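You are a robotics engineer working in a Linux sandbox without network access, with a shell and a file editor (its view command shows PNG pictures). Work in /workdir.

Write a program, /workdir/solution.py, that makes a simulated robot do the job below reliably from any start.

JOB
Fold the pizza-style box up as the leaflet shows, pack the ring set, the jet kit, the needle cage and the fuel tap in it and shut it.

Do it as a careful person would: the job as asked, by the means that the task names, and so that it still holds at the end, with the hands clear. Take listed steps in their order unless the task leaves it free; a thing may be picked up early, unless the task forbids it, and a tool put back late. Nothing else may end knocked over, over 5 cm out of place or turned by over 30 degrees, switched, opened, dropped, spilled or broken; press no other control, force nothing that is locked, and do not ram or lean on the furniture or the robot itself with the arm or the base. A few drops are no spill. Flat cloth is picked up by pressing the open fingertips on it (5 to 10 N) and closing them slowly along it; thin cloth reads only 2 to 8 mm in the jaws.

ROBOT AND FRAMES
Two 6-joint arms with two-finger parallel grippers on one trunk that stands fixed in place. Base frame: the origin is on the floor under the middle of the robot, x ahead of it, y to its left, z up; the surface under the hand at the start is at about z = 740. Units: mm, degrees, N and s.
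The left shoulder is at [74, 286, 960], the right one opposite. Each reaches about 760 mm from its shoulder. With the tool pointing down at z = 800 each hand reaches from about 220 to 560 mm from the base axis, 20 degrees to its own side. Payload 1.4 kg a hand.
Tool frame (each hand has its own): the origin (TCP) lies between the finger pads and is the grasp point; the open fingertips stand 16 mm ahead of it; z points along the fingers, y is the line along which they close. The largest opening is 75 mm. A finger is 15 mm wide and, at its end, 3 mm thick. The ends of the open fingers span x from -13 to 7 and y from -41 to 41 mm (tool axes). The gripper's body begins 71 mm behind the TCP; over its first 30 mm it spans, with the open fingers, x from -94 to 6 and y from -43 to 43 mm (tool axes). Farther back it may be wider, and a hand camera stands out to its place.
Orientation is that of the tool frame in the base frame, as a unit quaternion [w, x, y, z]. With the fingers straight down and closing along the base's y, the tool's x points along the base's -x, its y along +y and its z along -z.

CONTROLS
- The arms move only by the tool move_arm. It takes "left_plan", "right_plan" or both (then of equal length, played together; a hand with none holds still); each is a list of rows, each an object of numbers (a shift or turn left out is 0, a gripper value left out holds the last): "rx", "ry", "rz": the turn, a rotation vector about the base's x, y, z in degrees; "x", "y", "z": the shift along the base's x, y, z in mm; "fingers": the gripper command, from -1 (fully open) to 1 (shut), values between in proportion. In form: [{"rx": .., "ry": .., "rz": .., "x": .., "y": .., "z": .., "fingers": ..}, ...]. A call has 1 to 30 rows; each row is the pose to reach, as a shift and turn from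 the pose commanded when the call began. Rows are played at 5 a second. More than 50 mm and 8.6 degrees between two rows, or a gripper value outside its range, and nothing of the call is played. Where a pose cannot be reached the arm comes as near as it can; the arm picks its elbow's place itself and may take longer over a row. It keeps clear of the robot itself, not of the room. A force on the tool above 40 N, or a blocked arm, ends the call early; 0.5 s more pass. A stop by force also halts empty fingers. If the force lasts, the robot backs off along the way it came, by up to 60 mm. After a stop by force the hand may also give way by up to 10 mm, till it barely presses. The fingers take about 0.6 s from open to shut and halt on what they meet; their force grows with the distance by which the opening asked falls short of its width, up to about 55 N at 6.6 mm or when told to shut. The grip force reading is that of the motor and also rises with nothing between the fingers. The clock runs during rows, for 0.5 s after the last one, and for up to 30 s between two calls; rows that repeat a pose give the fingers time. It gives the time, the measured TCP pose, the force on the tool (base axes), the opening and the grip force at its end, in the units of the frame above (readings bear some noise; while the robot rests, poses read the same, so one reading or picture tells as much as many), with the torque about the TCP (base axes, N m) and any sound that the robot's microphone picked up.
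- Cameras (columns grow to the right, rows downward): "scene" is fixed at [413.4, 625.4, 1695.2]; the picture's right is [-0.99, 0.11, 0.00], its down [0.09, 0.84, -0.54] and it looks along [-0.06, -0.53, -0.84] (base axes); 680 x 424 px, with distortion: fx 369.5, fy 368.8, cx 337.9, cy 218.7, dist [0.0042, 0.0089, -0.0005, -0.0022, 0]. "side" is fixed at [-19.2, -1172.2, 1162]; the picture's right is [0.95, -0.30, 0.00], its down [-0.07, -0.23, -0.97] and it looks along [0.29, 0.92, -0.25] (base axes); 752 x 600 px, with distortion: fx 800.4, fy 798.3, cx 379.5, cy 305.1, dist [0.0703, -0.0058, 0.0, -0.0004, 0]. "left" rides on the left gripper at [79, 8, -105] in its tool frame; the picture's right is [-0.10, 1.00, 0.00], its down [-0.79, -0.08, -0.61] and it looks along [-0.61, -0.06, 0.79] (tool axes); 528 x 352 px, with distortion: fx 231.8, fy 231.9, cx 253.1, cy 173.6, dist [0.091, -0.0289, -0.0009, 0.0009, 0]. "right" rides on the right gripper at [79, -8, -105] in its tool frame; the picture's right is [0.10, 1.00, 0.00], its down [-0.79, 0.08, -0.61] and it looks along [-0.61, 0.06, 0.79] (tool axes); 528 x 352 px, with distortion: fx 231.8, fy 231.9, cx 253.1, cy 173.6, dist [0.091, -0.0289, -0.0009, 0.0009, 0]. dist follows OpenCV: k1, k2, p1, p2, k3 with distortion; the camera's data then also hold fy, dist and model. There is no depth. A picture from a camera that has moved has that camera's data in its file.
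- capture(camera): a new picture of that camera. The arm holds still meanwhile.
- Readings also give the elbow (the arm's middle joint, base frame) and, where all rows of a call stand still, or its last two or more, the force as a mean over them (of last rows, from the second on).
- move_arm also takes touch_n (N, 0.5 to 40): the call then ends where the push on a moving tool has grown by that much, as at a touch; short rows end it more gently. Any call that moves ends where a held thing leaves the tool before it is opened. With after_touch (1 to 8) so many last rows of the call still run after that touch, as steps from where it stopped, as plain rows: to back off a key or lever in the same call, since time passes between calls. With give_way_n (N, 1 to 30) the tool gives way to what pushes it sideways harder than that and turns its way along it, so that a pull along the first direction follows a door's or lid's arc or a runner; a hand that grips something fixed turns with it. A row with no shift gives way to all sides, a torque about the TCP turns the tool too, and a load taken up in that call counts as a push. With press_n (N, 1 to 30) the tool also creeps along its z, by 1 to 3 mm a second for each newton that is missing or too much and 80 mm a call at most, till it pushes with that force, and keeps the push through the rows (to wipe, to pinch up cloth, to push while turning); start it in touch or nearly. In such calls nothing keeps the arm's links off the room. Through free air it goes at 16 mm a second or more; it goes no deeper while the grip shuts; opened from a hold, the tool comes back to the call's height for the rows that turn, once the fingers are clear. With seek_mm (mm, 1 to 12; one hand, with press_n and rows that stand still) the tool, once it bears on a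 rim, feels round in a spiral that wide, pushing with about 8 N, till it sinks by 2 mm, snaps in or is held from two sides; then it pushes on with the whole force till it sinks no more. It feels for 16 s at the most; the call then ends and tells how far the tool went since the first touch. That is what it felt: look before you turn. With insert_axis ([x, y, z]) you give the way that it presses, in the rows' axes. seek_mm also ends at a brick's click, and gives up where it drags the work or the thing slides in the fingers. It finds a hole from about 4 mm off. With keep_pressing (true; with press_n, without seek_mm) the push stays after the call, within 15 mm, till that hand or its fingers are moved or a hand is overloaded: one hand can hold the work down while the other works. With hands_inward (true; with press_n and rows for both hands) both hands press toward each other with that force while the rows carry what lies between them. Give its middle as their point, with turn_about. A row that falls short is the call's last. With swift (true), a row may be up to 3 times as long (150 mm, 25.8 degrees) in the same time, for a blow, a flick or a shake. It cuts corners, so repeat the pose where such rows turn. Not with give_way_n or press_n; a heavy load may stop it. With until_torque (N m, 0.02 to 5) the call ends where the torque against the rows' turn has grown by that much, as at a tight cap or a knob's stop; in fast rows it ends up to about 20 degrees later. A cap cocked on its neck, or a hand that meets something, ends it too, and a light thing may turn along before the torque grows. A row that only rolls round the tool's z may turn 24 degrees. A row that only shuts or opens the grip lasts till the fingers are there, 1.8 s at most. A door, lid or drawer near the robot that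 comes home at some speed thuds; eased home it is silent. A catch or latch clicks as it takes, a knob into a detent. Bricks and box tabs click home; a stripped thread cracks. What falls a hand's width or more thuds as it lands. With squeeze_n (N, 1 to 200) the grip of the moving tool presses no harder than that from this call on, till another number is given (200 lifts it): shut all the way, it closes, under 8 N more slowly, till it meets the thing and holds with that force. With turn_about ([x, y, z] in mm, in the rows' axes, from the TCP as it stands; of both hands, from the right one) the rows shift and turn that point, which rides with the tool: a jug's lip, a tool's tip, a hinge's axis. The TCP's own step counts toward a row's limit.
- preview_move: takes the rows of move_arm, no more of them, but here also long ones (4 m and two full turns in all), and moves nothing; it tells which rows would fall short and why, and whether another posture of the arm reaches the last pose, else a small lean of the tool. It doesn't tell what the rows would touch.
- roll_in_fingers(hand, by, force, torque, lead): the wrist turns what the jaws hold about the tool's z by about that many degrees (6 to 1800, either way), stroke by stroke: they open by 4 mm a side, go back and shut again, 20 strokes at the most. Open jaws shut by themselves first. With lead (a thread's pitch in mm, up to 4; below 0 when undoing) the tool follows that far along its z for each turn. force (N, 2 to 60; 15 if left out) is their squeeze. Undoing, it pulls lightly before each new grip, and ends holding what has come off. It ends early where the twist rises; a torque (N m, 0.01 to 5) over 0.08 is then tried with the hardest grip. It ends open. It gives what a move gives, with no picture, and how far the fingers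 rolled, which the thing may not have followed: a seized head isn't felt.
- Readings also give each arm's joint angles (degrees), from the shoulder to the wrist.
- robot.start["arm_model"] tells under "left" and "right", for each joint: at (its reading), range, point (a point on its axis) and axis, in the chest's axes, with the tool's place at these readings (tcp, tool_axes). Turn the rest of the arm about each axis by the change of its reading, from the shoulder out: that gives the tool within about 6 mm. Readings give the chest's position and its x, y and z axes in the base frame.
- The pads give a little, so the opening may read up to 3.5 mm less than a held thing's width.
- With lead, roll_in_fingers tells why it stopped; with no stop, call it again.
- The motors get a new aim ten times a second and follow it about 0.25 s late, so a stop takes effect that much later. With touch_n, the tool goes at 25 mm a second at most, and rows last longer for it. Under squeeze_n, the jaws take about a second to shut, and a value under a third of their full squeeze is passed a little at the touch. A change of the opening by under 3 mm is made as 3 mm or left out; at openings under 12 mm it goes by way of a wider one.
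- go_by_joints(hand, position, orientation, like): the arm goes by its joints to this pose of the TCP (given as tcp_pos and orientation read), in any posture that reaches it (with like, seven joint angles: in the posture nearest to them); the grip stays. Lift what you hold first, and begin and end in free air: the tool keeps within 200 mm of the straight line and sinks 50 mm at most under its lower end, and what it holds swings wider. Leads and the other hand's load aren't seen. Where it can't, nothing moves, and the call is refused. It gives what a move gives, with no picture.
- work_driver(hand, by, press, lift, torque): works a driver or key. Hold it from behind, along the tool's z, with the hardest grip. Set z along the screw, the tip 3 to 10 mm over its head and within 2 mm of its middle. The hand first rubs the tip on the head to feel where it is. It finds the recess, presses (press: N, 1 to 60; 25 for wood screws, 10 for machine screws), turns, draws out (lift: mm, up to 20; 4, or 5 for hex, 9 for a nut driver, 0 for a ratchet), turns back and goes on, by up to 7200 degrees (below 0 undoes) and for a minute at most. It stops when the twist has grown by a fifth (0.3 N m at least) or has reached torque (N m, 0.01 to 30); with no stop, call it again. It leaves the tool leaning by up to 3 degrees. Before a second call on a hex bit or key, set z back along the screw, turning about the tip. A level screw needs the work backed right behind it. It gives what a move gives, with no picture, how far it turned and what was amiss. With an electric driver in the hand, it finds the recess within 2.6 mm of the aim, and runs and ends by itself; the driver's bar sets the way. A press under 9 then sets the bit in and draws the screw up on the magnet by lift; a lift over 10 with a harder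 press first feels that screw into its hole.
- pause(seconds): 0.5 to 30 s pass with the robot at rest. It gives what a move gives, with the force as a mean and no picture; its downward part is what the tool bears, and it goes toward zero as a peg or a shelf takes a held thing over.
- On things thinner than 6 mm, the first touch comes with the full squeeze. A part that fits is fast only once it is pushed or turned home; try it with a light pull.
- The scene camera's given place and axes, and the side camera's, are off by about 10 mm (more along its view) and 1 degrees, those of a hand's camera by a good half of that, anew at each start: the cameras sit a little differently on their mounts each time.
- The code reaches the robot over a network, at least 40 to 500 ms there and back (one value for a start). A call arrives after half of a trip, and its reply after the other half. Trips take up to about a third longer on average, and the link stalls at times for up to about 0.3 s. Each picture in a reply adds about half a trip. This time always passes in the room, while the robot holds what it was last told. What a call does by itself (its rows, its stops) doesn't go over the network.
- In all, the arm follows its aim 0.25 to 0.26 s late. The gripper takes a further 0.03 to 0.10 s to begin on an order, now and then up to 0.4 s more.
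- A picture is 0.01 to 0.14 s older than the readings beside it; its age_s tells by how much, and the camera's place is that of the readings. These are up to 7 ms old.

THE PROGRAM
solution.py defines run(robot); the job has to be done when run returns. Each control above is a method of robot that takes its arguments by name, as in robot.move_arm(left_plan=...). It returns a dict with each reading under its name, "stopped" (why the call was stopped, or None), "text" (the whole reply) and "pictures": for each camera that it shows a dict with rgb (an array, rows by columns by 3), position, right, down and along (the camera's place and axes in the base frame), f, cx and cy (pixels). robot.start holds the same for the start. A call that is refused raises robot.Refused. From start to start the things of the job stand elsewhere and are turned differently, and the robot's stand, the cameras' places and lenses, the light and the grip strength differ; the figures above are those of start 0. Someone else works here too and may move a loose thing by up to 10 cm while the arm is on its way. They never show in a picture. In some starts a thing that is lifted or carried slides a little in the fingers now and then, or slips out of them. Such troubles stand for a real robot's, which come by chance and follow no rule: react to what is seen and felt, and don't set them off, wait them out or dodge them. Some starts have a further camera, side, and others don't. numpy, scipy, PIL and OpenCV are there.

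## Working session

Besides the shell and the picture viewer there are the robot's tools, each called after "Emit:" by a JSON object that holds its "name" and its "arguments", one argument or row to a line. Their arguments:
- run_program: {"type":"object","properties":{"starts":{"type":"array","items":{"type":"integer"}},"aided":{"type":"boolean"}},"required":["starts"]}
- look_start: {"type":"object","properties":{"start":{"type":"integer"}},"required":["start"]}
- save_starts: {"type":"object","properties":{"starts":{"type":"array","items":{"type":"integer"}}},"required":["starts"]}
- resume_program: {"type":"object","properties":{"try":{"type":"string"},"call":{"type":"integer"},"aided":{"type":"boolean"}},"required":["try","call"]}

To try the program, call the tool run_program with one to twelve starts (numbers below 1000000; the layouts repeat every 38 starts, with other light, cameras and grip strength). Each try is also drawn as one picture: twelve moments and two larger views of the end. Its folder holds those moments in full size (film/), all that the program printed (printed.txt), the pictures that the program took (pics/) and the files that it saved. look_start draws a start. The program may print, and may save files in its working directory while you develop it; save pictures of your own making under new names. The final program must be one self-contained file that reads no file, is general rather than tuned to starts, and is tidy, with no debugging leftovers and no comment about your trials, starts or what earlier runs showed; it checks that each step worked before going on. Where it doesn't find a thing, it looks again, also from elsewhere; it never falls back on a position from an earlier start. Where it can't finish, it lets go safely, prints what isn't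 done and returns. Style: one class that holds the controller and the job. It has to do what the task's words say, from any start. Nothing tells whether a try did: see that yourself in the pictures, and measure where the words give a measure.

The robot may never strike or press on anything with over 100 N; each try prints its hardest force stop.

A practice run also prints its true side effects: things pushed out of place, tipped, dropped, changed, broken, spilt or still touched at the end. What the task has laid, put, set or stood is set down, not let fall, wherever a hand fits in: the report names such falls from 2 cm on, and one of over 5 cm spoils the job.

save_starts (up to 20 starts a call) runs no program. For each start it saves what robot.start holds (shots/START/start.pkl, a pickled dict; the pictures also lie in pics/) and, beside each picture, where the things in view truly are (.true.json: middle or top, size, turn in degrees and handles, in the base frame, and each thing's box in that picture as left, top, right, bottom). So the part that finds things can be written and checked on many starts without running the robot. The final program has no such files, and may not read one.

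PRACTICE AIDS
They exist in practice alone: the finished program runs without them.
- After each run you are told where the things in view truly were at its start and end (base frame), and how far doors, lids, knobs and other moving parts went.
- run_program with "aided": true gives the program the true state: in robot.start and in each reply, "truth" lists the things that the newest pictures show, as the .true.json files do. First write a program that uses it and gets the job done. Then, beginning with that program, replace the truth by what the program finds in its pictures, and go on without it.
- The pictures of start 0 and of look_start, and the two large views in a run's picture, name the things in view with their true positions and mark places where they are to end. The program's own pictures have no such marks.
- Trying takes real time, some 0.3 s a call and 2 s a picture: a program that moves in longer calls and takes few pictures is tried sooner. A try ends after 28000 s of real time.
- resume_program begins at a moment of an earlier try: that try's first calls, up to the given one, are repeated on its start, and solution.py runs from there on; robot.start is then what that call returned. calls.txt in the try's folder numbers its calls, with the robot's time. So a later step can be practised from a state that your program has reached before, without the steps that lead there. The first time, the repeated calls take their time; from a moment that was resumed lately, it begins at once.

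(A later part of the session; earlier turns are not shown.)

Emit:
{"name": "run_program", "arguments": {
  "starts": [390,391,392,393,394,395,396,397,398,399,400,401]
}}

```text
start 390: the program ran to its end; ended at 848 s after 408 calls; force stops 0; side effects: none; picture: runs/091_start390/film.png
truly, at the start (base frame, mm): pizza-style box middle [413.0, 180.0, 741.0], turned 17.0 degrees; ring set middle [240.0, 0.0, 749.0], turned 167.0 degrees; pizza-style box inside top [412.0, 181.0, 743.0], turned 17.0 degrees; jet kit middle [347.0, -179.0, 750.0], turned -165.0 degrees; needle cage middle [428.0, -259.0, 750.0], turned -121.0 degrees; fuel tap middle [352.0, -63.0, 750.0], turned 169.0 degrees; pizza-style box left side middle [306.0, 147.0, 741.0], turned to 0.0 degrees (shut 90.0, open 0.0); pizza-style box left front ear middle [341.0, 35.0, 741.0], turned to -0.0 degrees (shut 90.0, open 0.0); pizza-style box left back ear middle [272.0, 257.0, 741.0], turned to 0.0 degrees (shut 90.0, open 0.0); pizza-style box front wall middle [447.0, 69.0, 741.0], turned to -0.0 degrees (shut 90.0, open 0.0); pizza-style box back wall middle [378.0, 291.0, 741.0], turned to -0.0 degrees (shut 90.0, open 0.0); pizza-style box wall top middle [455.0, 42.0, 741.0], turned to -0.0 degrees (shut 90.0, open 0.0); pizza-style box inner wall middle [464.0, 16.0, 741.0], turned to 0.0 degrees (shut 90.0, open 0.0); pizza-style box right side middle [519.0, 213.0, 741.0], turned to 0.0 degrees (shut 90.0, open 0.0); pizza-style box left lid wing middle [248.0, 370.0, 741.0], turned to 0.0 degrees (shut 90.0, open 0.0); pizza-style box right front ear middle [553.0, 100.0, 741.0], turned to -0.0 degrees (shut 90.0, open 0.0)
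truly, at the end (base frame, mm): pizza-style box middle [369.0, -1.0, 741.0], turned -10.0 degrees; ring set middle [345.0, 48.0, 752.0], turned 81.0 degrees; pizza-style box inside top [369.0, 1.0, 743.0], turned -10.0 degrees; jet kit middle [330.0, -24.0, 753.0], turned -99.0 degrees; needle cage middle [412.0, 41.0, 753.0], turned -100.0 degrees; fuel tap middle [400.0, -28.0, 753.0], turned -100.0 degrees; pizza-style box left back ear middle [326.0, 96.0, 766.0], turned to 89.4 degrees (shut 90.0, open 0.0); pizza-style box wall top middle [354.0, -88.0, 791.0], turned to 90.1 degrees (shut 90.0, open 0.0); pizza-style box back wall middle [385.0, 91.0, 766.0], turned to 87.4 degrees (shut 90.0, open 0.0); pizza-style box front wall middle [354.0, -91.0, 766.0], turned to 89.4 degrees (shut 90.0, open 0.0); pizza-style box left front ear middle [298.0, -78.0, 766.0], turned to 89.6 degrees (shut 90.0, open 0.0); pizza-style box inner wall middle [355.0, -84.0, 766.0], turned to 89.1 degrees (shut 90.0, open 0.0); pizza-style box lid flap middle [356.0, -80.0, 772.0], turned to 87.4 degrees (shut 90.0, open 0.0); pizza-style box right front ear middle [411.0, -97.0, 766.0], turned to 89.6 degrees (shut 90.0, open 0.0); pizza-style box right back ear middle [442.0, 77.0, 766.0], turned to 89.4 degrees (shut 90.0, open 0.0); pizza-style box left lid wing middle [288.0, 17.0, 772.0], turned to 87.9 degrees (shut 90.0, open 0.0)
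truly, parts that move: pizza-style box left side turns from 90 (shut) to 0 (open) degrees: 0 at the start, 0 to 136.9 on the way, 89.6 at the end; pizza-style box left front ear turns from 90 (shut) to 0 (open) degrees: -0 at the start, -2.6 to 143.3 on the way, 89.6 at the end; pizza-style box left back ear turns from 90 (shut) to 0 (open) degrees: 0 at the start, -2.5 to 165.7 on the way, 89.4 at the end; pizza-style box front wall turns from 90 (shut) to 0 (open) degrees: -0 at the start, -0.2 to 91.7 on the way, 89.4 at the end; pizza-style box back wall turns from 90 (shut) to 0 (open) degrees: -0 at the start, -1 to 90.6 on the way, 87.4 at the end; pizza-style box wall top turns from 90 (shut) to 0 (open) degrees: -0 at the start, -0.1 to 91.9 on the way, 90.1 at the end; pizza-style box inner wall turns from 90 (shut) to 0 (open) degrees: 0 at the start, -0.1 to 124.3 on the way, 89.1 at the end; pizza-style box right side turns from 90 (shut) to 0 (open) degrees: 0 at the start, 0 to 140.3 on the way, 89.6 at the end
The box is folded, packed and shut.

start 391: the program ran to its end; ended at 960 s after 457 calls; force stops 3, the hardest at 40 N; side effects: none; picture: runs/091_start391/film.png
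truly, at the start (base frame, mm): pizza-style box middle [389.0, 179.0, 741.0], turned -1.0 degrees; ring set middle [436.0, -311.0, 749.0], turned -117.0 degrees; pizza-style box inside top [389.0, 181.0, 743.0], turned -1.0 degrees; jet kit middle [338.0, -272.0, 750.0], turned 138.0 degrees; needle cage middle [643.0, -282.0, 750.0], turned 1.0 degrees; fuel tap middle [559.0, -74.0, 750.0], turned 9.0 degrees; pizza-style box left front ear middle [276.0, 64.0, 741.0], turned to -0.0 degrees (shut 90.0, open 0.0); pizza-style box left side middle [278.0, 182.0, 741.0], turned to 0.0 degrees (shut 90.0, open 0.0); pizza-style box front wall middle [387.0, 63.0, 741.0], turned to -0.0 degrees (shut 90.0, open 0.0); pizza-style box wall top middle [386.0, 35.0, 741.0], turned to -0.0 degrees (shut 90.0, open 0.0); pizza-style box inner wall middle [385.0, 8.0, 741.0], turned to 0.0 degrees (shut 90.0, open 0.0); pizza-style box right front ear middle [498.0, 59.0, 741.0], turned to -0.0 degrees (shut 90.0, open 0.0); pizza-style box left back ear middle [281.0, 297.0, 741.0], turned to 0.0 degrees (shut 90.0, open 0.0); pizza-style box right side middle [500.0, 177.0, 741.0], turned to 0.0 degrees (shut 90.0, open 0.0); pizza-style box back wall middle [392.0, 295.0, 741.0], turned to -0.0 degrees (shut 90.0, open 0.0); pizza-style box right back ear middle [503.0, 292.0, 741.0], turned to 0.0 degrees (shut 90.0, open 0.0)
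truly, at the end (base frame, mm): pizza-style box middle [386.0, 13.0, 741.0], turned -5.0 degrees; pizza-style box inside top [386.0, 15.0, 743.0], turned -5.0 degrees; needle cage middle [427.0, 55.0, 753.0], turned 85.0 degrees; fuel tap middle [420.0, -11.0, 753.0], turned 86.0 degrees; pizza-style box left back ear middle [335.0, 107.0, 766.0], turned to 89.4 degrees (shut 90.0, open 0.0); pizza-style box back wall middle [395.0, 105.0, 766.0], turned to 87.3 degrees (shut 90.0, open 0.0); pizza-style box wall top middle [378.0, -75.0, 791.0], turned to 89.4 degrees (shut 90.0, open 0.0); pizza-style box front wall middle [378.0, -78.0, 766.0], turned to 89.4 degrees (shut 90.0, open 0.0); pizza-style box left front ear middle [321.0, -70.0, 766.0], turned to 89.6 degrees (shut 90.0, open 0.0); pizza-style box inner wall middle [378.0, -71.0, 766.0], turned to 89.8 degrees (shut 90.0, open 0.0); pizza-style box lid flap middle [379.0, -67.0, 773.0], turned to 87.8 degrees (shut 90.0, open 0.0); pizza-style box right front ear middle [435.0, -80.0, 766.0], turned to 89.6 degrees (shut 90.0, open 0.0); pizza-style box right back ear middle [453.0, 96.0, 766.0], turned to 89.4 degrees (shut 90.0, open 0.0); pizza-style box left lid wing middle [304.0, 24.0, 773.0], turned to 87.8 degrees (shut 90.0, open 0.0); pizza-style box left side middle [300.0, 21.0, 766.0], turned to 89.5 degrees (shut 90.0, open 0.0); pizza-style box lid middle [387.0, 20.0, 792.0], turned to 91.7 degrees (shut 90.0, open 0.0)
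truly, parts that move: pizza-style box left front ear turns from 90 (shut) to 0 (open) degrees: -0 at the start, -9.7 to 142.7 on the way, 89.6 at the end; pizza-style box left side turns from 90 (shut) to 0 (open) degrees: 0 at the start, 0 to 139.4 on the way, 89.5 at the end; pizza-style box front wall turns from 90 (shut) to 0 (open) degrees: -0 at the start, -0.2 to 92.3 on the way, 89.4 at the end; pizza-style box wall top turns from 90 (shut) to 0 (open) degrees: -0 at the start, -0.8 to 91.4 on the way, 89.4 at the end; pizza-style box inner wall turns from 90 (shut) to 0 (open) degrees: 0 at the start, -0.3 to 124.3 on the way, 89.8 at the end; pizza-style box right front ear turns from 90 (shut) to 0 (open) degrees: -0 at the start, -0.7 to 142.4 on the way, 89.6 at the end; pizza-style box left back ear turns from 90 (shut) to 0 (open) degrees: 0 at the start, -9.6 to 166.7 on the way, 89.4 at the end; pizza-style box right side turns from 90 (shut) to 0 (open) degrees: 0 at the start, 0 to 133.2 on the way, 89.6 at the end
The box is folded, packed and shut.

start 392: the program ran to its end; ended at 980 s after 416 calls; force stops 3, the hardest at 40 N; side effects: none; picture: runs/091_start392/film.png
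truly, at the start (base frame, mm): pizza-style box middle [408.0, 90.0, 741.0], turned -20.0 degrees; ring set middle [275.0, -259.0, 749.0], turned -60.0 degrees; pizza-style box inside top [409.0, 91.0, 743.0], turned -20.0 degrees; jet kit middle [475.0, -277.0, 750.0], turned 69.0 degrees; needle cage middle [561.0, -107.0, 750.0], turned -135.0 degrees; fuel tap middle [369.0, -255.0, 750.0], turned -61.0 degrees; pizza-style box left front ear middle [264.0, 18.0, 741.0], turned to -0.0 degrees (shut 90.0, open 0.0); pizza-style box front wall middle [368.0, -20.0, 741.0], turned to -0.0 degrees (shut 90.0, open 0.0); pizza-style box wall top middle [359.0, -46.0, 741.0], turned to -0.0 degrees (shut 90.0, open 0.0); pizza-style box left side middle [304.0, 128.0, 741.0], turned to 0.0 degrees (shut 90.0, open 0.0); pizza-style box inner wall middle [349.0, -71.0, 741.0], turned to 0.0 degrees (shut 90.0, open 0.0); pizza-style box right front ear middle [472.0, -59.0, 741.0], turned to -0.0 degrees (shut 90.0, open 0.0); pizza-style box left back ear middle [344.0, 236.0, 741.0], turned to 0.0 degrees (shut 90.0, open 0.0); pizza-style box right side middle [513.0, 51.0, 741.0], turned to 0.0 degrees (shut 90.0, open 0.0); pizza-style box back wall middle [448.0, 199.0, 741.0], turned to -0.0 degrees (shut 90.0, open 0.0); pizza-style box right back ear middle [552.0, 160.0, 741.0], turned to 0.0 degrees (shut 90.0, open 0.0)
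truly, at the end (base frame, mm): pizza-style box middle [388.0, 7.0, 741.0], turned -10.0 degrees; ring set middle [365.0, 56.0, 752.0], turned -10.0 degrees; pizza-style box inside top [388.0, 9.0, 743.0], turned -10.0 degrees; jet kit middle [350.0, -12.0, 753.0], turned 80.0 degrees; needle cage middle [436.0, 50.0, 753.0], turned -100.0 degrees; fuel tap middle [418.0, -19.0, 753.0], turned 80.0 degrees; pizza-style box left back ear middle [345.0, 105.0, 766.0], turned to 89.6 degrees (shut 90.0, open 0.0); pizza-style box back wall middle [404.0, 99.0, 766.0], turned to 87.4 degrees (shut 90.0, open 0.0); pizza-style box wall top middle [373.0, -80.0, 791.0], turned to 88.6 degrees (shut 90.0, open 0.0); pizza-style box front wall middle [372.0, -83.0, 766.0], turned to 89.4 degrees (shut 90.0, open 0.0); pizza-style box left front ear middle [316.0, -70.0, 766.0], turned to 89.6 degrees (shut 90.0, open 0.0); pizza-style box inner wall middle [373.0, -76.0, 767.0], turned to 90.6 degrees (shut 90.0, open 0.0); pizza-style box lid flap middle [374.0, -72.0, 773.0], turned to 87.7 degrees (shut 90.0, open 0.0); pizza-style box right front ear middle [429.0, -90.0, 766.0], turned to 89.6 degrees (shut 90.0, open 0.0); pizza-style box right back ear middle [461.0, 84.0, 766.0], turned to 89.4 degrees (shut 90.0, open 0.0); pizza-style box left lid wing middle [307.0, 25.0, 773.0], turned to 87.9 degrees (shut 90.0, open 0.0)
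truly, parts that move: pizza-style box left front ear turns from 90 (shut) to 0 (open) degrees: -0 at the start, -6.3 to 142.1 on the way, 89.6 at the end; pizza-style box front wall turns from 90 (shut) to 0 (open) degrees: -0 at the start, -0.3 to 92.5 on the way, 89.4 at the end; pizza-style box wall top turns from 90 (shut) to 0 (open) degrees: -0 at the start, -0.1 to 91.8 on the way, 88.6 at the end; pizza-style box left side turns from 90 (shut) to 0 (open) degrees: 0 at the start, 0 to 137.7 on the way, 89.6 at the end; pizza-style box inner wall turns from 90 (shut) to 0 (open) degrees: 0 at the start, -0.1 to 123.9 on the way, 90.6 at the end; pizza-style box right front ear turns from 90 (shut) to 0 (open) degrees: -0 at the start, -12.4 to 142.2 on the way, 89.6 at the end; pizza-style box left back ear turns from 90 (shut) to 0 (open) degrees: 0 at the start, -6.3 to 166 on the way, 89.6 at the end; pizza-style box right side turns from 90 (shut) to 0 (open) degrees: 0 at the start, 0 to 140.7 on the way, 89.6 at the end
The box is folded, packed and shut.

start 393: the program ran to its end; ended at 1289 s after 573 calls; force stops 1, the hardest at 40 N; side effects: none; picture: runs/091_start393/film.png
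truly, at the start (base frame, mm): pizza-style box middle [330.0, 135.0, 741.0], turned 14.0 degrees; ring set middle [429.0, -180.0, 749.0], turned -146.0 degrees; pizza-style box inside top [330.0, 137.0, 743.0], turned 14.0 degrees; jet kit middle [225.0, -418.0, 750.0], turned -115.0 degrees; needle cage middle [349.0, -238.0, 750.0], turned 16.0 degrees; fuel tap middle [335.0, -348.0, 750.0], turned 36.0 degrees; pizza-style box left front ear middle [250.0, -5.0, 741.0], turned to -0.0 degrees (shut 90.0, open 0.0); pizza-style box front wall middle [357.0, 22.0, 741.0], turned to -0.0 degrees (shut 90.0, open 0.0); pizza-style box left side middle [222.0, 109.0, 741.0], turned to 0.0 degrees (shut 90.0, open 0.0); pizza-style box wall top middle [364.0, -5.0, 741.0], turned to -0.0 degrees (shut 90.0, open 0.0); pizza-style box inner wall middle [370.0, -31.0, 741.0], turned to 0.0 degrees (shut 90.0, open 0.0); pizza-style box right front ear middle [465.0, 47.0, 741.0], turned to -0.0 degrees (shut 90.0, open 0.0); pizza-style box left back ear middle [195.0, 222.0, 741.0], turned to 0.0 degrees (shut 90.0, open 0.0); pizza-style box right side middle [438.0, 161.0, 741.0], turned to 0.0 degrees (shut 90.0, open 0.0); pizza-style box back wall middle [303.0, 248.0, 741.0], turned to -0.0 degrees (shut 90.0, open 0.0); pizza-style box right back ear middle [411.0, 274.0, 741.0], turned to 0.0 degrees (shut 90.0, open 0.0)
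truly, at the end (base frame, mm): pizza-style box middle [374.0, -7.0, 741.0], turned -9.0 degrees; ring set middle [354.0, 52.0, 752.0], turned -98.0 degrees; pizza-style box inside top [374.0, -6.0, 743.0], turned -9.0 degrees; jet kit middle [336.0, -32.0, 753.0], turned -99.0 degrees; needle cage middle [416.0, 35.0, 753.0], turned 81.0 degrees; fuel tap middle [404.0, -29.0, 753.0], turned 81.0 degrees; pizza-style box left back ear middle [330.0, 90.0, 766.0], turned to 89.4 degrees (shut 90.0, open 0.0); pizza-style box wall top middle [359.0, -95.0, 791.0], turned to 88.9 degrees (shut 90.0, open 0.0); pizza-style box back wall middle [389.0, 84.0, 766.0], turned to 87.4 degrees (shut 90.0, open 0.0); pizza-style box front wall middle [359.0, -98.0, 766.0], turned to 89.4 degrees (shut 90.0, open 0.0); pizza-style box left front ear middle [303.0, -85.0, 766.0], turned to 89.6 degrees (shut 90.0, open 0.0); pizza-style box inner wall middle [360.0, -91.0, 766.0], turned to 90.3 degrees (shut 90.0, open 0.0); pizza-style box lid flap middle [361.0, -87.0, 771.0], turned to 87.1 degrees (shut 90.0, open 0.0); pizza-style box right back ear middle [447.0, 70.0, 766.0], turned to 89.4 degrees (shut 90.0, open 0.0); pizza-style box left lid wing middle [293.0, 10.0, 771.0], turned to 89.5 degrees (shut 90.0, open 0.0); pizza-style box left side middle [288.0, 7.0, 766.0], turned to 89.6 degrees (shut 90.0, open 0.0)
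truly, parts that move: pizza-style box left front ear turns from 90 (shut) to 0 (open) degrees: -0 at the start, -11.8 to 143 on the way, 89.6 at the end; pizza-style box front wall turns from 90 (shut) to 0 (open) degrees: -0 at the start, -0.2 to 90.7 on the way, 89.4 at the end; pizza-style box left side turns from 90 (shut) to 0 (open) degrees: 0 at the start, 0 to 140.4 on the way, 89.6 at the end; pizza-style box wall top turns from 90 (shut) to 0 (open) degrees: -0 at the start, -0.2 to 91.3 on the way, 88.9 at the end; pizza-style box inner wall turns from 90 (shut) to 0 (open) degrees: 0 at the start, -0.1 to 124.3 on the way, 90.3 at the end; pizza-style box right front ear turns from 90 (shut) to 0 (open) degrees: -0 at the start, -1.3 to 142 on the way, 89.6 at the end; pizza-style box left back ear turns from 90 (shut) to 0 (open) degrees: 0 at the start, -11.8 to 165.2 on the way, 89.4 at the end; pizza-style box right side turns from 90 (shut) to 0 (open) degrees: 0 at the start, 0 to 134.3 on the way, 89.6 at the end
Could not lock the front wall
The box is folded, packed and shut.

start 394: the program ran to its end; ended at 944 s after 441 calls; force stops 3, the hardest at 40 N; side effects: none; picture: runs/091_start394/film.png
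truly, at the start (base frame, mm): pizza-style box middle [413.0, 124.0, 741.0], turned -19.0 degrees; ring set middle [322.0, -136.0, 749.0], turned -153.0 degrees; pizza-style box inside top [414.0, 126.0, 743.0], turned -19.0 degrees; jet kit middle [599.0, -5.0, 750.0], turned -8.0 degrees; needle cage middle [470.0, -144.0, 750.0], turned 176.0 degrees; fuel tap middle [597.0, -176.0, 750.0], turned 47.0 degrees; pizza-style box left side middle [308.0, 160.0, 741.0], turned to 0.0 degrees (shut 90.0, open 0.0); pizza-style box left front ear middle [270.0, 49.0, 741.0], turned to -0.0 degrees (shut 90.0, open 0.0); pizza-style box front wall middle [376.0, 14.0, 741.0], turned to -0.0 degrees (shut 90.0, open 0.0); pizza-style box left back ear middle [345.0, 269.0, 741.0], turned to 0.0 degrees (shut 90.0, open 0.0); pizza-style box wall top middle [367.0, -12.0, 741.0], turned to -0.0 degrees (shut 90.0, open 0.0); pizza-style box inner wall middle [358.0, -38.0, 741.0], turned to 0.0 degrees (shut 90.0, open 0.0); pizza-style box back wall middle [451.0, 234.0, 741.0], turned to -0.0 degrees (shut 90.0, open 0.0); pizza-style box right side middle [518.0, 88.0, 741.0], turned to 0.0 degrees (shut 90.0, open 0.0); pizza-style box right front ear middle [480.0, -23.0, 741.0], turned to -0.0 degrees (shut 90.0, open 0.0); pizza-style box left lid wing middle [392.0, 375.0, 741.0], turned to 0.0 degrees (shut 90.0, open 0.0)
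truly, at the end (base frame, mm): pizza-style box middle [373.0, 13.0, 741.0], turned -7.0 degrees; pizza-style box inside top [374.0, 15.0, 743.0], turned -7.0 degrees; jet kit middle [336.0, -6.0, 753.0], turned -98.0 degrees; needle cage middle [419.0, 60.0, 753.0], turned -97.0 degrees; fuel tap middle [406.0, -15.0, 753.0], turned 96.0 degrees; pizza-style box left back ear middle [325.0, 108.0, 766.0], turned to 89.4 degrees (shut 90.0, open 0.0); pizza-style box wall top middle [363.0, -75.0, 791.0], turned to 89.6 degrees (shut 90.0, open 0.0); pizza-style box back wall middle [384.0, 105.0, 766.0], turned to 87.4 degrees (shut 90.0, open 0.0); pizza-style box front wall middle [363.0, -78.0, 766.0], turned to 89.4 degrees (shut 90.0, open 0.0); pizza-style box left front ear middle [306.0, -68.0, 766.0], turned to 89.6 degrees (shut 90.0, open 0.0); pizza-style box inner wall middle [363.0, -71.0, 766.0], turned to 89.6 degrees (shut 90.0, open 0.0); pizza-style box lid flap middle [364.0, -66.0, 772.0], turned to 87.5 degrees (shut 90.0, open 0.0); pizza-style box right front ear middle [420.0, -81.0, 766.0], turned to 89.6 degrees (shut 90.0, open 0.0); pizza-style box right back ear middle [443.0, 94.0, 766.0], turned to 89.4 degrees (shut 90.0, open 0.0); pizza-style box left lid wing middle [292.0, 27.0, 772.0], turned to 87.9 degrees (shut 90.0, open 0.0); pizza-style box left side middle [287.0, 24.0, 766.0], turned to 89.6 degrees (shut 90.0, open 0.0)
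truly, parts that move: pizza-style box left side turns from 90 (shut) to 0 (open) degrees: 0 at the start, 0 to 137.3 on the way, 89.6 at the end; pizza-style box left front ear turns from 90 (shut) to 0 (open) degrees: -0 at the start, -5.3 to 142.5 on the way, 89.6 at the end; pizza-style box front wall turns from 90 (shut) to 0 (open) degrees: -0 at the start, -0.2 to 91.1 on the way, 89.4 at the end; pizza-style box left back ear turns from 90 (shut) to 0 (open) degrees: 0 at the start, -5.2 to 166 on the way, 89.4 at the end; pizza-style box wall top turns from 90 (shut) to 0 (open) degrees: -0 at the start, -0.1 to 92.4 on the way, 89.6 at the end; pizza-style box inner wall turns from 90 (shut) to 0 (open) degrees: 0 at the start, 0 to 127.5 on the way, 89.6 at the end; pizza-style box back wall turns from 90 (shut) to 0 (open) degrees: -0 at the start, -0.8 to 90.5 on the way, 87.4 at the end; pizza-style box right side turns from 90 (shut) to 0 (open) degrees: 0 at the start, 0 to 136.2 on the way, 89.9 at the end
The box is folded, packed and shut.

start 395: the program ran to its end; ended at 1170 s after 564 calls; force stops 1, the hardest at 40 N; side effects: none; picture: runs/091_start395/film.png
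truly, at the start (base frame, mm): pizza-style box middle [545.0, 153.0, 741.0], turned 25.0 degrees; ring set middle [615.0, -118.0, 749.0], turned -4.0 degrees; pizza-style box inside top [544.0, 154.0, 743.0], turned 25.0 degrees; jet kit middle [454.0, -241.0, 750.0], turned -73.0 degrees; needle cage middle [433.0, -134.0, 750.0], turned 39.0 degrees; fuel tap middle [559.0, -221.0, 750.0], turned -25.0 degrees; pizza-style box left back ear middle [395.0, 210.0, 741.0], turned to 0.0 degrees (shut 90.0, open 0.0); pizza-style box left side middle [445.0, 105.0, 741.0], turned to 0.0 degrees (shut 90.0, open 0.0); pizza-style box left lid wing middle [355.0, 318.0, 741.0], turned to 0.0 degrees (shut 90.0, open 0.0); pizza-style box left front ear middle [495.0, -1.0, 741.0], turned to -0.0 degrees (shut 90.0, open 0.0); pizza-style box back wall middle [495.0, 258.0, 741.0], turned to -0.0 degrees (shut 90.0, open 0.0); pizza-style box lid middle [448.0, 358.0, 741.0], turned to -0.0 degrees (shut 90.0, open 0.0); pizza-style box front wall middle [595.0, 48.0, 741.0], turned to -0.0 degrees (shut 90.0, open 0.0); pizza-style box wall top middle [607.0, 22.0, 741.0], turned to -0.0 degrees (shut 90.0, open 0.0); pizza-style box inner wall middle [619.0, -2.0, 741.0], turned to 0.0 degrees (shut 90.0, open 0.0); pizza-style box right back ear middle [596.0, 305.0, 741.0], turned to 0.0 degrees (shut 90.0, open 0.0)
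truly, at the end (base frame, mm): pizza-style box middle [436.0, -8.0, 741.0], turned -8.0 degrees; ring set middle [412.0, 41.0, 752.0], turned 82.0 degrees; pizza-style box inside top [437.0, -6.0, 743.0], turned -8.0 degrees; jet kit middle [399.0, -25.0, 753.0], turned 82.0 degrees; needle cage middle [482.0, 34.0, 753.0], turned 82.0 degrees; fuel tap middle [466.0, -27.0, 753.0], turned 82.0 degrees; pizza-style box left back ear middle [391.0, 88.0, 766.0], turned to 89.5 degrees (shut 90.0, open 0.0); pizza-style box wall top middle [424.0, -96.0, 791.0], turned to 88.6 degrees (shut 90.0, open 0.0); pizza-style box left front ear middle [367.0, -87.0, 766.0], turned to 89.6 degrees (shut 90.0, open 0.0); pizza-style box front wall middle [423.0, -99.0, 766.0], turned to 89.4 degrees (shut 90.0, open 0.0); pizza-style box back wall middle [450.0, 84.0, 766.0], turned to 87.4 degrees (shut 90.0, open 0.0); pizza-style box inner wall middle [424.0, -92.0, 767.0], turned to 90.5 degrees (shut 90.0, open 0.0); pizza-style box lid flap middle [425.0, -87.0, 772.0], turned to 87.5 degrees (shut 90.0, open 0.0); pizza-style box right front ear middle [480.0, -104.0, 766.0], turned to 89.6 degrees (shut 90.0, open 0.0); pizza-style box right back ear middle [508.0, 71.0, 766.0], turned to 89.4 degrees (shut 90.0, open 0.0); pizza-style box left lid wing middle [356.0, 7.0, 772.0], turned to 91.8 degrees (shut 90.0, open 0.0)
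truly, parts that move: pizza-style box left back ear turns from 90 (shut) to 0 (open) degrees: 0 at the start, -2.5 to 166.4 on the way, 89.5 at the end; pizza-style box left side turns from 90 (shut) to 0 (open) degrees: 0 at the start, 0 to 135.3 on the way, 89.2 at the end; pizza-style box left lid wing turns from 90 (shut) to 0 (open) degrees: 0 at the start, 0 to 166.5 on the way, 91.8 at the end; pizza-style box left front ear turns from 90 (shut) to 0 (open) degrees: -0 at the start, -2.5 to 143 on the way, 89.6 at the end; pizza-style box back wall turns from 90 (shut) to 0 (open) degrees: -0 at the start, -2 to 90.5 on the way, 87.4 at the end; pizza-style box lid turns from 90 (shut) to 0 (open) degrees: -0 at the start, -0.9 to 94.1 on the way, 92.1 at the end; pizza-style box front wall turns from 90 (shut) to 0 (open) degrees: -0 at the start, -0.2 to 90.7 on the way, 89.4 at the end; pizza-style box wall top turns from 90 (shut) to 0 (open) degrees: -0 at the start, -0.1 to 92.6 on the way, 88.6 at the end
The box is folded, packed and shut.

start 396: the program ran to its end; ended at 841 s after 402 calls; force stops 0; side effects: none; picture: runs/091_start396/film.png
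truly, at the start (base frame, mm): pizza-style box middle [309.0, 118.0, 741.0], turned 40.0 degrees; ring set middle [272.0, -141.0, 749.0], turned 168.0 degrees; pizza-style box inside top [308.0, 119.0, 743.0], turned 40.0 degrees; jet kit middle [284.0, -355.0, 750.0], turned 127.0 degrees; needle cage middle [275.0, -236.0, 750.0], turned 4.0 degrees; fuel tap middle [474.0, -296.0, 750.0], turned -39.0 degrees; pizza-style box left front ear middle [298.0, -43.0, 741.0], turned to -0.0 degrees (shut 90.0, open 0.0); pizza-style box left side middle [223.0, 47.0, 741.0], turned to 0.0 degrees (shut 90.0, open 0.0); pizza-style box front wall middle [383.0, 28.0, 741.0], turned to -0.0 degrees (shut 90.0, open 0.0); pizza-style box wall top middle [401.0, 7.0, 741.0], turned to -0.0 degrees (shut 90.0, open 0.0); pizza-style box inner wall middle [418.0, -14.0, 741.0], turned to -0.0 degrees (shut 90.0, open 0.0); pizza-style box left back ear middle [150.0, 136.0, 741.0], turned to 0.0 degrees (shut 90.0, open 0.0); pizza-style box back wall middle [235.0, 207.0, 741.0], turned to -0.0 degrees (shut 90.0, open 0.0); pizza-style box right front ear middle [469.0, 98.0, 741.0], turned to -0.0 degrees (shut 90.0, open 0.0); pizza-style box right side middle [394.0, 189.0, 741.0], turned to -0.0 degrees (shut 90.0, open 0.0); pizza-style box right back ear middle [321.0, 278.0, 741.0], turned to 0.0 degrees (shut 90.0, open 0.0)
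truly, at the end (base frame, mm): pizza-style box middle [354.0, 16.0, 741.0], turned -6.0 degrees; ring set middle [330.0, 65.0, 752.0], turned 174.0 degrees; pizza-style box inside top [355.0, 17.0, 743.0], turned -6.0 degrees; jet kit middle [320.0, -4.0, 753.0], turned -96.0 degrees; needle cage middle [398.0, 60.0, 753.0], turned -5.0 degrees; fuel tap middle [387.0, -7.0, 753.0], turned 82.0 degrees; pizza-style box left back ear middle [305.0, 110.0, 766.0], turned to 89.4 degrees (shut 90.0, open 0.0); pizza-style box back wall middle [364.0, 108.0, 766.0], turned to 87.5 degrees (shut 90.0, open 0.0); pizza-style box wall top middle [345.0, -72.0, 791.0], turned to 89.4 degrees (shut 90.0, open 0.0); pizza-style box front wall middle [345.0, -76.0, 766.0], turned to 89.4 degrees (shut 90.0, open 0.0); leaflet middle [610.0, 239.0, 873.0], turned -85.0 degrees; pizza-style box inner wall middle [346.0, -69.0, 766.0], turned to 89.8 degrees (shut 90.0, open 0.0); pizza-style box left front ear middle [288.0, -66.0, 766.0], turned to 89.6 degrees (shut 90.0, open 0.0); pizza-style box right front ear middle [402.0, -78.0, 766.0], turned to 89.6 degrees (shut 90.0, open 0.0); pizza-style box lid flap middle [346.0, -64.0, 772.0], turned to 87.5 degrees (shut 90.0, open 0.0); pizza-style box right back ear middle [422.0, 97.0, 766.0], turned to 90.4 degrees (shut 90.0, open 0.0)
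truly, parts that move: pizza-style box left front ear turns from 90 (shut) to 0 (open) degrees: -0 at the start, -7.7 to 142.9 on the way, 89.6 at the end; pizza-style box left side turns from 90 (shut) to 0 (open) degrees: 0 at the start, 0 to 138.4 on the way, 89.6 at the end; pizza-style box front wall turns from 90 (shut) to 0 (open) degrees: -0 at the start, -0.2 to 91.8 on the way, 89.4 at the end; pizza-style box wall top turns from 90 (shut) to 0 (open) degrees: -0 at the start, -0 to 90.8 on the way, 89.4 at the end; pizza-style box inner wall turns from 90 (shut) to 0 (open) degrees: -0 at the start, -0.3 to 124.7 on the way, 89.8 at the end; pizza-style box left back ear turns from 90 (shut) to 0 (open) degrees: 0 at the start, -7.7 to 165.8 on the way, 89.4 at the end; pizza-style box back wall turns from 90 (shut) to 0 (open) degrees: -0 at the start, -2 to 90.6 on the way, 87.5 at the end; pizza-style box right front ear turns from 90 (shut) to 0 (open) degrees: -0 at the start, -1.2 to 142.9 on the way, 89.6 at the end
The box is folded, packed and shut.

start 397: the program ran to its end; ended at 1009 s after 498 calls; force stops 0; side effects: none; picture: runs/091_start397/film.png
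truly, at the start (base frame, mm): pizza-style box middle [491.0, 259.0, 741.0], turned 25.0 degrees; ring set middle [432.0, -230.0, 749.0], turned 70.0 degrees; pizza-style box inside top [490.0, 261.0, 743.0], turned 25.0 degrees; jet kit middle [654.0, -24.0, 750.0], turned -87.0 degrees; needle cage middle [405.0, -73.0, 750.0], turned 97.0 degrees; fuel tap middle [551.0, -5.0, 750.0], turned -23.0 degrees; pizza-style box left side middle [390.0, 212.0, 741.0], turned to 0.0 degrees (shut 90.0, open 0.0); pizza-style box left back ear middle [341.0, 317.0, 741.0], turned to 0.0 degrees (shut 90.0, open 0.0); pizza-style box left front ear middle [440.0, 106.0, 741.0], turned to -0.0 degrees (shut 90.0, open 0.0); pizza-style box back wall middle [441.0, 364.0, 741.0], turned to -0.0 degrees (shut 90.0, open 0.0); pizza-style box front wall middle [540.0, 154.0, 741.0], turned to -0.0 degrees (shut 90.0, open 0.0); pizza-style box wall top middle [552.0, 129.0, 741.0], turned to -0.0 degrees (shut 90.0, open 0.0); pizza-style box left lid wing middle [301.0, 425.0, 741.0], turned to 0.0 degrees (shut 90.0, open 0.0); pizza-style box inner wall middle [564.0, 104.0, 741.0], turned to 0.0 degrees (shut 90.0, open 0.0); pizza-style box right side middle [591.0, 307.0, 741.0], turned to 0.0 degrees (shut 90.0, open 0.0); pizza-style box lid middle [394.0, 465.0, 741.0], turned to -0.0 degrees (shut 90.0, open 0.0)
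truly, at the end (base frame, mm): pizza-style box middle [378.0, 13.0, 741.0], turned -7.0 degrees; ring set middle [353.0, 57.0, 752.0], turned 173.0 degrees; jet kit middle [340.0, -6.0, 753.0], turned -97.0 degrees; needle cage middle [421.0, 57.0, 753.0], turned 82.0 degrees; fuel tap middle [412.0, -12.0, 753.0], turned 83.0 degrees; pizza-style box left back ear middle [331.0, 108.0, 766.0], turned to 89.4 degrees (shut 90.0, open 0.0); pizza-style box wall top middle [366.0, -75.0, 791.0], turned to 89.4 degrees (shut 90.0, open 0.0); pizza-style box back wall middle [390.0, 105.0, 766.0], turned to 87.4 degrees (shut 90.0, open 0.0); pizza-style box front wall middle [366.0, -78.0, 766.0], turned to 89.4 degrees (shut 90.0, open 0.0); pizza-style box left front ear middle [309.0, -68.0, 766.0], turned to 89.6 degrees (shut 90.0, open 0.0); pizza-style box inner wall middle [367.0, -71.0, 766.0], turned to 89.7 degrees (shut 90.0, open 0.0); pizza-style box lid flap middle [367.0, -67.0, 770.0], turned to 87.1 degrees (shut 90.0, open 0.0); pizza-style box right front ear middle [423.0, -82.0, 766.0], turned to 89.6 degrees (shut 90.0, open 0.0); pizza-style box right back ear middle [448.0, 93.0, 766.0], turned to 89.4 degrees (shut 90.0, open 0.0); pizza-style box left lid wing middle [298.0, 27.0, 771.0], turned to 92.0 degrees (shut 90.0, open 0.0); pizza-style box left side middle [292.0, 24.0, 766.0], turned to 89.6 degrees (shut 90.0, open 0.0)
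truly, parts that move: pizza-style box left side turns from 90 (shut) to 0 (open) degrees: 0 at the start, 0 to 138 on the way, 89.6 at the end; pizza-style box left back ear turns from 90 (shut) to 0 (open) degrees: 0 at the start, -10.1 to 165.2 on the way, 89.4 at the end; pizza-style box left front ear turns from 90 (shut) to 0 (open) degrees: -0 at the start, -10.1 to 142.6 on the way, 89.6 at the end; pizza-style box back wall turns from 90 (shut) to 0 (open) degrees: -0 at the start, -1 to 90.5 on the way, 87.4 at the end; pizza-style box front wall turns from 90 (shut) to 0 (open) degrees: -0 at the start, -0.2 to 90.7 on the way, 89.4 at the end; pizza-style box wall top turns from 90 (shut) to 0 (open) degrees: -0 at the start, -0 to 91.9 on the way, 89.4 at the end; pizza-style box left lid wing turns from 90 (shut) to 0 (open) degrees: 0 at the start, 0 to 168.1 on the way, 92 at the end; pizza-style box inner wall turns from 90 (shut) to 0 (open) degrees: 0 at the start, 0 to 123.8 on the way, 89.7 at the end
The box is folded, packed and shut.

start 398: the program ran to its end; ended at 888 s after 397 calls; force stops 3, the hardest at 40 N; side effects: none; picture: runs/091_start398/film.png
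truly, at the start (base frame, mm): pizza-style box middle [388.0, 170.0, 741.0], turned -5.0 degrees; ring set middle [293.0, -86.0, 749.0], turned 9.0 degrees; pizza-style box inside top [388.0, 171.0, 743.0], turned -5.0 degrees; jet kit middle [458.0, -331.0, 750.0], turned -95.0 degrees; needle cage middle [497.0, -252.0, 750.0], turned 159.0 degrees; fuel tap middle [385.0, -175.0, 750.0], turned 54.0 degrees; pizza-style box left front ear middle [267.0, 62.0, 741.0], turned to -0.0 degrees (shut 90.0, open 0.0); pizza-style box front wall middle [378.0, 54.0, 741.0], turned to -0.0 degrees (shut 90.0, open 0.0); pizza-style box wall top middle [375.0, 26.0, 741.0], turned to -0.0 degrees (shut 90.0, open 0.0); pizza-style box left side middle [277.0, 179.0, 741.0], turned to 0.0 degrees (shut 90.0, open 0.0); pizza-style box inner wall middle [373.0, -1.0, 741.0], turned to 0.0 degrees (shut 90.0, open 0.0); pizza-style box right front ear middle [488.0, 43.0, 741.0], turned to -0.0 degrees (shut 90.0, open 0.0); pizza-style box right side middle [498.0, 160.0, 741.0], turned to 0.0 degrees (shut 90.0, open 0.0); pizza-style box left back ear middle [287.0, 294.0, 741.0], turned to 0.0 degrees (shut 90.0, open 0.0); pizza-style box back wall middle [398.0, 285.0, 741.0], turned to -0.0 degrees (shut 90.0, open 0.0); pizza-style box right back ear middle [508.0, 275.0, 741.0], turned to 0.0 degrees (shut 90.0, open 0.0)
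truly, at the end (base frame, mm): pizza-style box middle [383.0, 13.0, 741.0], turned -7.0 degrees; ring set middle [357.0, 60.0, 752.0], turned -8.0 degrees; pizza-style box inside top [383.0, 14.0, 743.0], turned -7.0 degrees; jet kit middle [346.0, -8.0, 753.0], turned -97.0 degrees; needle cage middle [425.0, 60.0, 753.0], turned -98.0 degrees; fuel tap middle [413.0, -10.0, 753.0], turned 83.0 degrees; pizza-style box left back ear middle [334.0, 108.0, 766.0], turned to 89.4 degrees (shut 90.0, open 0.0); pizza-style box back wall middle [394.0, 105.0, 766.0], turned to 87.3 degrees (shut 90.0, open 0.0); pizza-style box wall top middle [372.0, -75.0, 791.0], turned to 90.0 degrees (shut 90.0, open 0.0); pizza-style box front wall middle [372.0, -79.0, 766.0], turned to 89.4 degrees (shut 90.0, open 0.0); pizza-style box left front ear middle [315.0, -68.0, 766.0], turned to 89.6 degrees (shut 90.0, open 0.0); pizza-style box inner wall middle [373.0, -71.0, 766.0], turned to 89.1 degrees (shut 90.0, open 0.0); pizza-style box lid flap middle [373.0, -67.0, 774.0], turned to 88.0 degrees (shut 90.0, open 0.0); pizza-style box right back ear middle [452.0, 94.0, 766.0], turned to 89.4 degrees (shut 90.0, open 0.0); pizza-style box right front ear middle [429.0, -82.0, 766.0], turned to 89.6 degrees (shut 90.0, open 0.0); pizza-style box left lid wing middle [301.0, 26.0, 773.0], turned to 87.8 degrees (shut 90.0, open 0.0)
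truly, parts that move: pizza-style box left front ear turns from 90 (shut) to 0 (open) degrees: -0 at the start, -6 to 142.3 on the way, 89.6 at the end; pizza-style box front wall turns from 90 (shut) to 0 (open) degrees: -0 at the start, -0.2 to 92.4 on the way, 89.4 at the end; pizza-style box wall top turns from 90 (shut) to 0 (open) degrees: -0 at the start, -0.1 to 92.9 on the way, 90 at the end; pizza-style box left side turns from 90 (shut) to 0 (open) degrees: 0 at the start, 0 to 137.7 on the way, 89.2 at the end; pizza-style box inner wall turns from 90 (shut) to 0 (open) degrees: 0 at the start, -0.3 to 124.9 on the way, 89.1 at the end; pizza-style box right front ear turns from 90 (shut) to 0 (open) degrees: -0 at the start, -1.8 to 142.7 on the way, 89.6 at the end; pizza-style box right side turns from 90 (shut) to 0 (open) degrees: 0 at the start, 0 to 132.6 on the way, 89.6 at the end; pizza-style box left back ear turns from 90 (shut) to 0 (open) degrees: 0 at the start, -6 to 165.9 on the way, 89.4 at the end
The box is folded, packed and shut.

start 399: the program ran to its end; ended at 898 s after 411 calls; force stops 2, the hardest at 40 N; side effects: none; picture: runs/091_start399/film.png
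truly, at the start (base frame, mm): pizza-style box middle [433.0, 132.0, 741.0], turned 27.0 degrees; ring set middle [395.0, -134.0, 749.0], turned -128.0 degrees; pizza-style box inside top [433.0, 134.0, 743.0], turned 27.0 degrees; jet kit middle [422.0, -251.0, 750.0], turned 83.0 degrees; needle cage middle [558.0, -88.0, 750.0], turned -138.0 degrees; fuel tap middle [326.0, -245.0, 750.0], turned 63.0 degrees; pizza-style box left side middle [334.0, 82.0, 741.0], turned to 0.0 degrees (shut 90.0, open 0.0); pizza-style box left back ear middle [282.0, 185.0, 741.0], turned to 0.0 degrees (shut 90.0, open 0.0); pizza-style box left front ear middle [388.0, -23.0, 741.0], turned to -0.0 degrees (shut 90.0, open 0.0); pizza-style box back wall middle [380.0, 236.0, 741.0], turned to -0.0 degrees (shut 90.0, open 0.0); pizza-style box inner wall middle [512.0, -20.0, 741.0], turned to 0.0 degrees (shut 90.0, open 0.0); pizza-style box left lid wing middle [238.0, 291.0, 741.0], turned to 0.0 degrees (shut 90.0, open 0.0); pizza-style box wall top middle [499.0, 4.0, 741.0], turned to -0.0 degrees (shut 90.0, open 0.0); pizza-style box front wall middle [486.0, 29.0, 741.0], turned to -0.0 degrees (shut 90.0, open 0.0); pizza-style box lid middle [330.0, 335.0, 741.0], turned to 0.0 degrees (shut 90.0, open 0.0); pizza-style box right side middle [532.0, 183.0, 741.0], turned to 0.0 degrees (shut 90.0, open 0.0)
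truly, at the end (base frame, mm): pizza-style box middle [378.0, 9.0, 741.0], turned -8.0 degrees; ring set middle [353.0, 59.0, 752.0], turned -98.0 degrees; pizza-style box inside top [378.0, 11.0, 743.0], turned -8.0 degrees; jet kit middle [341.0, -12.0, 753.0], turned 81.0 degrees; needle cage middle [423.0, 55.0, 753.0], turned -98.0 degrees; fuel tap middle [411.0, -14.0, 753.0], turned 83.0 degrees; pizza-style box left back ear middle [331.0, 105.0, 766.0], turned to 89.5 degrees (shut 90.0, open 0.0); pizza-style box back wall middle [390.0, 101.0, 766.0], turned to 87.4 degrees (shut 90.0, open 0.0); pizza-style box wall top middle [366.0, -78.0, 791.0], turned to 88.5 degrees (shut 90.0, open 0.0); pizza-style box front wall middle [366.0, -82.0, 766.0], turned to 89.4 degrees (shut 90.0, open 0.0); pizza-style box left front ear middle [309.0, -71.0, 766.0], turned to 89.6 degrees (shut 90.0, open 0.0); pizza-style box inner wall middle [367.0, -75.0, 767.0], turned to 90.6 degrees (shut 90.0, open 0.0); pizza-style box lid flap middle [367.0, -70.0, 774.0], turned to 87.9 degrees (shut 90.0, open 0.0); pizza-style box right front ear middle [423.0, -86.0, 766.0], turned to 89.6 degrees (shut 90.0, open 0.0); pizza-style box right back ear middle [448.0, 89.0, 766.0], turned to 89.4 degrees (shut 90.0, open 0.0); pizza-style box left lid wing middle [297.0, 24.0, 773.0], turned to 90.1 degrees (shut 90.0, open 0.0)
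truly, parts that move: pizza-style box left side turns from 90 (shut) to 0 (open) degrees: 0 at the start, 0 to 135.1 on the way, 89.6 at the end; pizza-style box left back ear turns from 90 (shut) to 0 (open) degrees: 0 at the start, -2.7 to 164.4 on the way, 89.5 at the end; pizza-style box left front ear turns from 90 (shut) to 0 (open) degrees: -0 at the start, -2.7 to 142.9 on the way, 89.6 at the end; pizza-style box back wall turns from 90 (shut) to 0 (open) degrees: -0 at the start, -1.2 to 90.6 on the way, 87.4 at the end; pizza-style box inner wall turns from 90 (shut) to 0 (open) degrees: 0 at the start, -0.1 to 124.3 on the way, 90.6 at the end; pizza-style box left lid wing turns from 90 (shut) to 0 (open) degrees: 0 at the start, 0 to 166.2 on the way, 90.1 at the end; pizza-style box wall top turns from 90 (shut) to 0 (open) degrees: -0 at the start, -0.5 to 91.2 on the way, 88.5 at the end; pizza-style box front wall turns from 90 (shut) to 0 (open) degrees: -0 at the start, -0.2 to 90.7 on the way, 89.4 at the end
The box is folded, packed and shut.

start 400: the program ran to its end; ended at 894 s after 401 calls; force stops 0; side effects: none; picture: runs/091_start400/film.png
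truly, at the start (base frame, mm): pizza-style box middle [479.0, 153.0, 741.0], turned 15.0 degrees; ring set middle [410.0, -213.0, 749.0], turned 93.0 degrees; pizza-style box inside top [479.0, 155.0, 743.0], turned 15.0 degrees; jet kit middle [610.0, -311.0, 750.0], turned 98.0 degrees; needle cage middle [376.0, -103.0, 750.0], turned 160.0 degrees; fuel tap middle [618.0, -175.0, 750.0], turned -34.0 degrees; pizza-style box left side middle [372.0, 124.0, 741.0], turned to 0.0 degrees (shut 90.0, open 0.0); pizza-style box left back ear middle [342.0, 235.0, 741.0], turned to 0.0 degrees (shut 90.0, open 0.0); pizza-style box left front ear middle [403.0, 10.0, 741.0], turned to -0.0 degrees (shut 90.0, open 0.0); pizza-style box back wall middle [449.0, 265.0, 741.0], turned to -0.0 degrees (shut 90.0, open 0.0); pizza-style box left lid wing middle [321.0, 349.0, 741.0], turned to 0.0 degrees (shut 90.0, open 0.0); pizza-style box front wall middle [510.0, 41.0, 741.0], turned to -0.0 degrees (shut 90.0, open 0.0); pizza-style box wall top middle [517.0, 14.0, 741.0], turned to -0.0 degrees (shut 90.0, open 0.0); pizza-style box inner wall middle [524.0, -13.0, 741.0], turned to 0.0 degrees (shut 90.0, open 0.0); pizza-style box lid middle [419.0, 372.0, 741.0], turned to 0.0 degrees (shut 90.0, open 0.0); pizza-style box right side middle [587.0, 182.0, 741.0], turned to 0.0 degrees (shut 90.0, open 0.0)
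truly, at the end (base frame, mm): pizza-style box middle [375.0, -4.0, 741.0], turned -10.0 degrees; ring set middle [351.0, 43.0, 752.0], turned 79.0 degrees; pizza-style box inside top [375.0, -2.0, 743.0], turned -10.0 degrees; jet kit middle [336.0, -29.0, 753.0], turned -106.0 degrees; needle cage middle [419.0, 37.0, 753.0], turned -100.0 degrees; fuel tap middle [403.0, -27.0, 753.0], turned 79.0 degrees; pizza-style box left back ear middle [332.0, 94.0, 766.0], turned to 89.4 degrees (shut 90.0, open 0.0); pizza-style box wall top middle [359.0, -91.0, 791.0], turned to 88.2 degrees (shut 90.0, open 0.0); pizza-style box back wall middle [391.0, 87.0, 766.0], turned to 87.4 degrees (shut 90.0, open 0.0); pizza-style box front wall middle [359.0, -94.0, 766.0], turned to 89.4 degrees (shut 90.0, open 0.0); pizza-style box left front ear middle [303.0, -81.0, 766.0], turned to 89.6 degrees (shut 90.0, open 0.0); pizza-style box inner wall middle [360.0, -87.0, 767.0], turned to 91.0 degrees (shut 90.0, open 0.0); pizza-style box lid flap middle [361.0, -83.0, 770.0], turned to 87.0 degrees (shut 90.0, open 0.0); pizza-style box right front ear middle [416.0, -101.0, 766.0], turned to 89.6 degrees (shut 90.0, open 0.0); pizza-style box right back ear middle [448.0, 73.0, 766.0], turned to 89.4 degrees (shut 90.0, open 0.0); pizza-style box left lid wing middle [295.0, 14.0, 771.0], turned to 92.5 degrees (shut 90.0, open 0.0)
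truly, parts that move: pizza-style box left side turns from 90 (shut) to 0 (open) degrees: 0 at the start, 0 to 138.6 on the way, 89.6 at the end; pizza-style box left back ear turns from 90 (shut) to 0 (open) degrees: 0 at the start, -8 to 164.4 on the way, 89.4 at the end; pizza-style box left front ear turns from 90 (shut) to 0 (open) degrees: -0 at the start, -8 to 142.1 on the way, 89.6 at the end; pizza-style box back wall turns from 90 (shut) to 0 (open) degrees: -0 at the start, -1.1 to 90.6 on the way, 87.4 at the end; pizza-style box left lid wing turns from 90 (shut) to 0 (open) degrees: 0 at the start, 0 to 166.6 on the way, 92.5 at the end; pizza-style box front wall turns from 90 (shut) to 0 (open) degrees: -0 at the start, -0.2 to 90.7 on the way, 89.4 at the end; pizza-style box wall top turns from 90 (shut) to 0 (open) degrees: -0 at the start, -0.1 to 91.4 on the way, 88.2 at the end; pizza-style box inner wall turns from 90 (shut) to 0 (open) degrees: 0 at the start, -0.1 to 124.6 on the way, 91 at the end
The box is folded, packed and shut.

start 401: the program ran to its end; ended at 1023 s after 490 calls; force stops 2, the hardest at 40 N; side effects: none; picture: runs/091_start401/film.png
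truly, at the start (base frame, mm): pizza-style box middle [453.0, 88.0, 741.0], turned 12.0 degrees; ring set middle [415.0, -310.0, 749.0], turned -178.0 degrees; pizza-style box inside top [453.0, 89.0, 743.0], turned 12.0 degrees; jet kit middle [517.0, -365.0, 750.0], turned -152.0 degrees; needle cage middle [547.0, -222.0, 750.0], turned -173.0 degrees; fuel tap middle [711.0, -259.0, 750.0], turned -169.0 degrees; pizza-style box left side middle [345.0, 64.0, 741.0], turned to 0.0 degrees (shut 90.0, open 0.0); pizza-style box left front ear middle [370.0, -51.0, 741.0], turned to -0.0 degrees (shut 90.0, open 0.0); pizza-style box left back ear middle [320.0, 177.0, 741.0], turned to 0.0 degrees (shut 90.0, open 0.0); pizza-style box front wall middle [478.0, -26.0, 741.0], turned to -0.0 degrees (shut 90.0, open 0.0); pizza-style box wall top middle [484.0, -53.0, 741.0], turned to -0.0 degrees (shut 90.0, open 0.0); pizza-style box back wall middle [428.0, 201.0, 741.0], turned to -0.0 degrees (shut 90.0, open 0.0); pizza-style box inner wall middle [490.0, -80.0, 741.0], turned to 0.0 degrees (shut 90.0, open 0.0); pizza-style box left lid wing middle [305.0, 291.0, 741.0], turned to 0.0 degrees (shut 90.0, open 0.0); pizza-style box right side middle [562.0, 112.0, 741.0], turned to 0.0 degrees (shut 90.0, open 0.0); pizza-style box lid middle [404.0, 310.0, 741.0], turned to 0.0 degrees (shut 90.0, open 0.0)
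truly, at the end (base frame, mm): pizza-style box middle [392.0, 11.0, 741.0], turned -8.0 degrees; ring set middle [369.0, 59.0, 752.0], turned 172.0 degrees; pizza-style box inside top [393.0, 13.0, 743.0], turned -8.0 degrees; jet kit middle [355.0, -8.0, 753.0], turned -99.0 degrees; needle cage middle [435.0, 56.0, 753.0], turned -98.0 degrees; fuel tap middle [424.0, -11.0, 753.0], turned -97.0 degrees; pizza-style box left back ear middle [346.0, 107.0, 766.0], turned to 89.4 degrees (shut 90.0, open 0.0); pizza-style box wall top middle [380.0, -77.0, 791.0], turned to 87.5 degrees (shut 90.0, open 0.0); pizza-style box back wall middle [405.0, 103.0, 766.0], turned to 87.4 degrees (shut 90.0, open 0.0); pizza-style box front wall middle [380.0, -80.0, 766.0], turned to 89.4 degrees (shut 90.0, open 0.0); pizza-style box left front ear middle [324.0, -69.0, 766.0], turned to 89.6 degrees (shut 90.0, open 0.0); pizza-style box inner wall middle [381.0, -73.0, 767.0], turned to 91.6 degrees (shut 90.0, open 0.0); pizza-style box lid flap middle [382.0, -68.0, 772.0], turned to 87.4 degrees (shut 90.0, open 0.0); pizza-style box right front ear middle [437.0, -84.0, 766.0], turned to 89.6 degrees (shut 90.0, open 0.0); pizza-style box right back ear middle [463.0, 91.0, 766.0], turned to 89.4 degrees (shut 90.0, open 0.0); pizza-style box left lid wing middle [311.0, 26.0, 772.0], turned to 88.5 degrees (shut 90.0, open 0.0)
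truly, parts that move: pizza-style box left side turns from 90 (shut) to 0 (open) degrees: 0 at the start, 0 to 138.3 on the way, 89.6 at the end; pizza-style box left front ear turns from 90 (shut) to 0 (open) degrees: -0 at the start, -7.5 to 142.2 on the way, 89.6 at the end; pizza-style box left back ear turns from 90 (shut) to 0 (open) degrees: 0 at the start, -7.5 to 164.5 on the way, 89.4 at the end; pizza-style box front wall turns from 90 (shut) to 0 (open) degrees: -0 at the start, -0.2 to 92.6 on the way, 89.4 at the end; pizza-style box wall top turns from 90 (shut) to 0 (open) degrees: -0 at the start, -0.5 to 90.3 on the way, 87.5 at the end; pizza-style box back wall turns from 90 (shut) to 0 (open) degrees: -0 at the start, -1 to 90.5 on the way, 87.4 at the end; pizza-style box inner wall turns from 90 (shut) to 0 (open) degrees: 0 at the start, -0.2 to 124.6 on the way, 91.6 at the end; pizza-style box left lid wing turns from 90 (shut) to 0 (open) degrees: 0 at the start, 0 to 165.4 on the way, 88.5 at the end
The box is folded, packed and shut.
```

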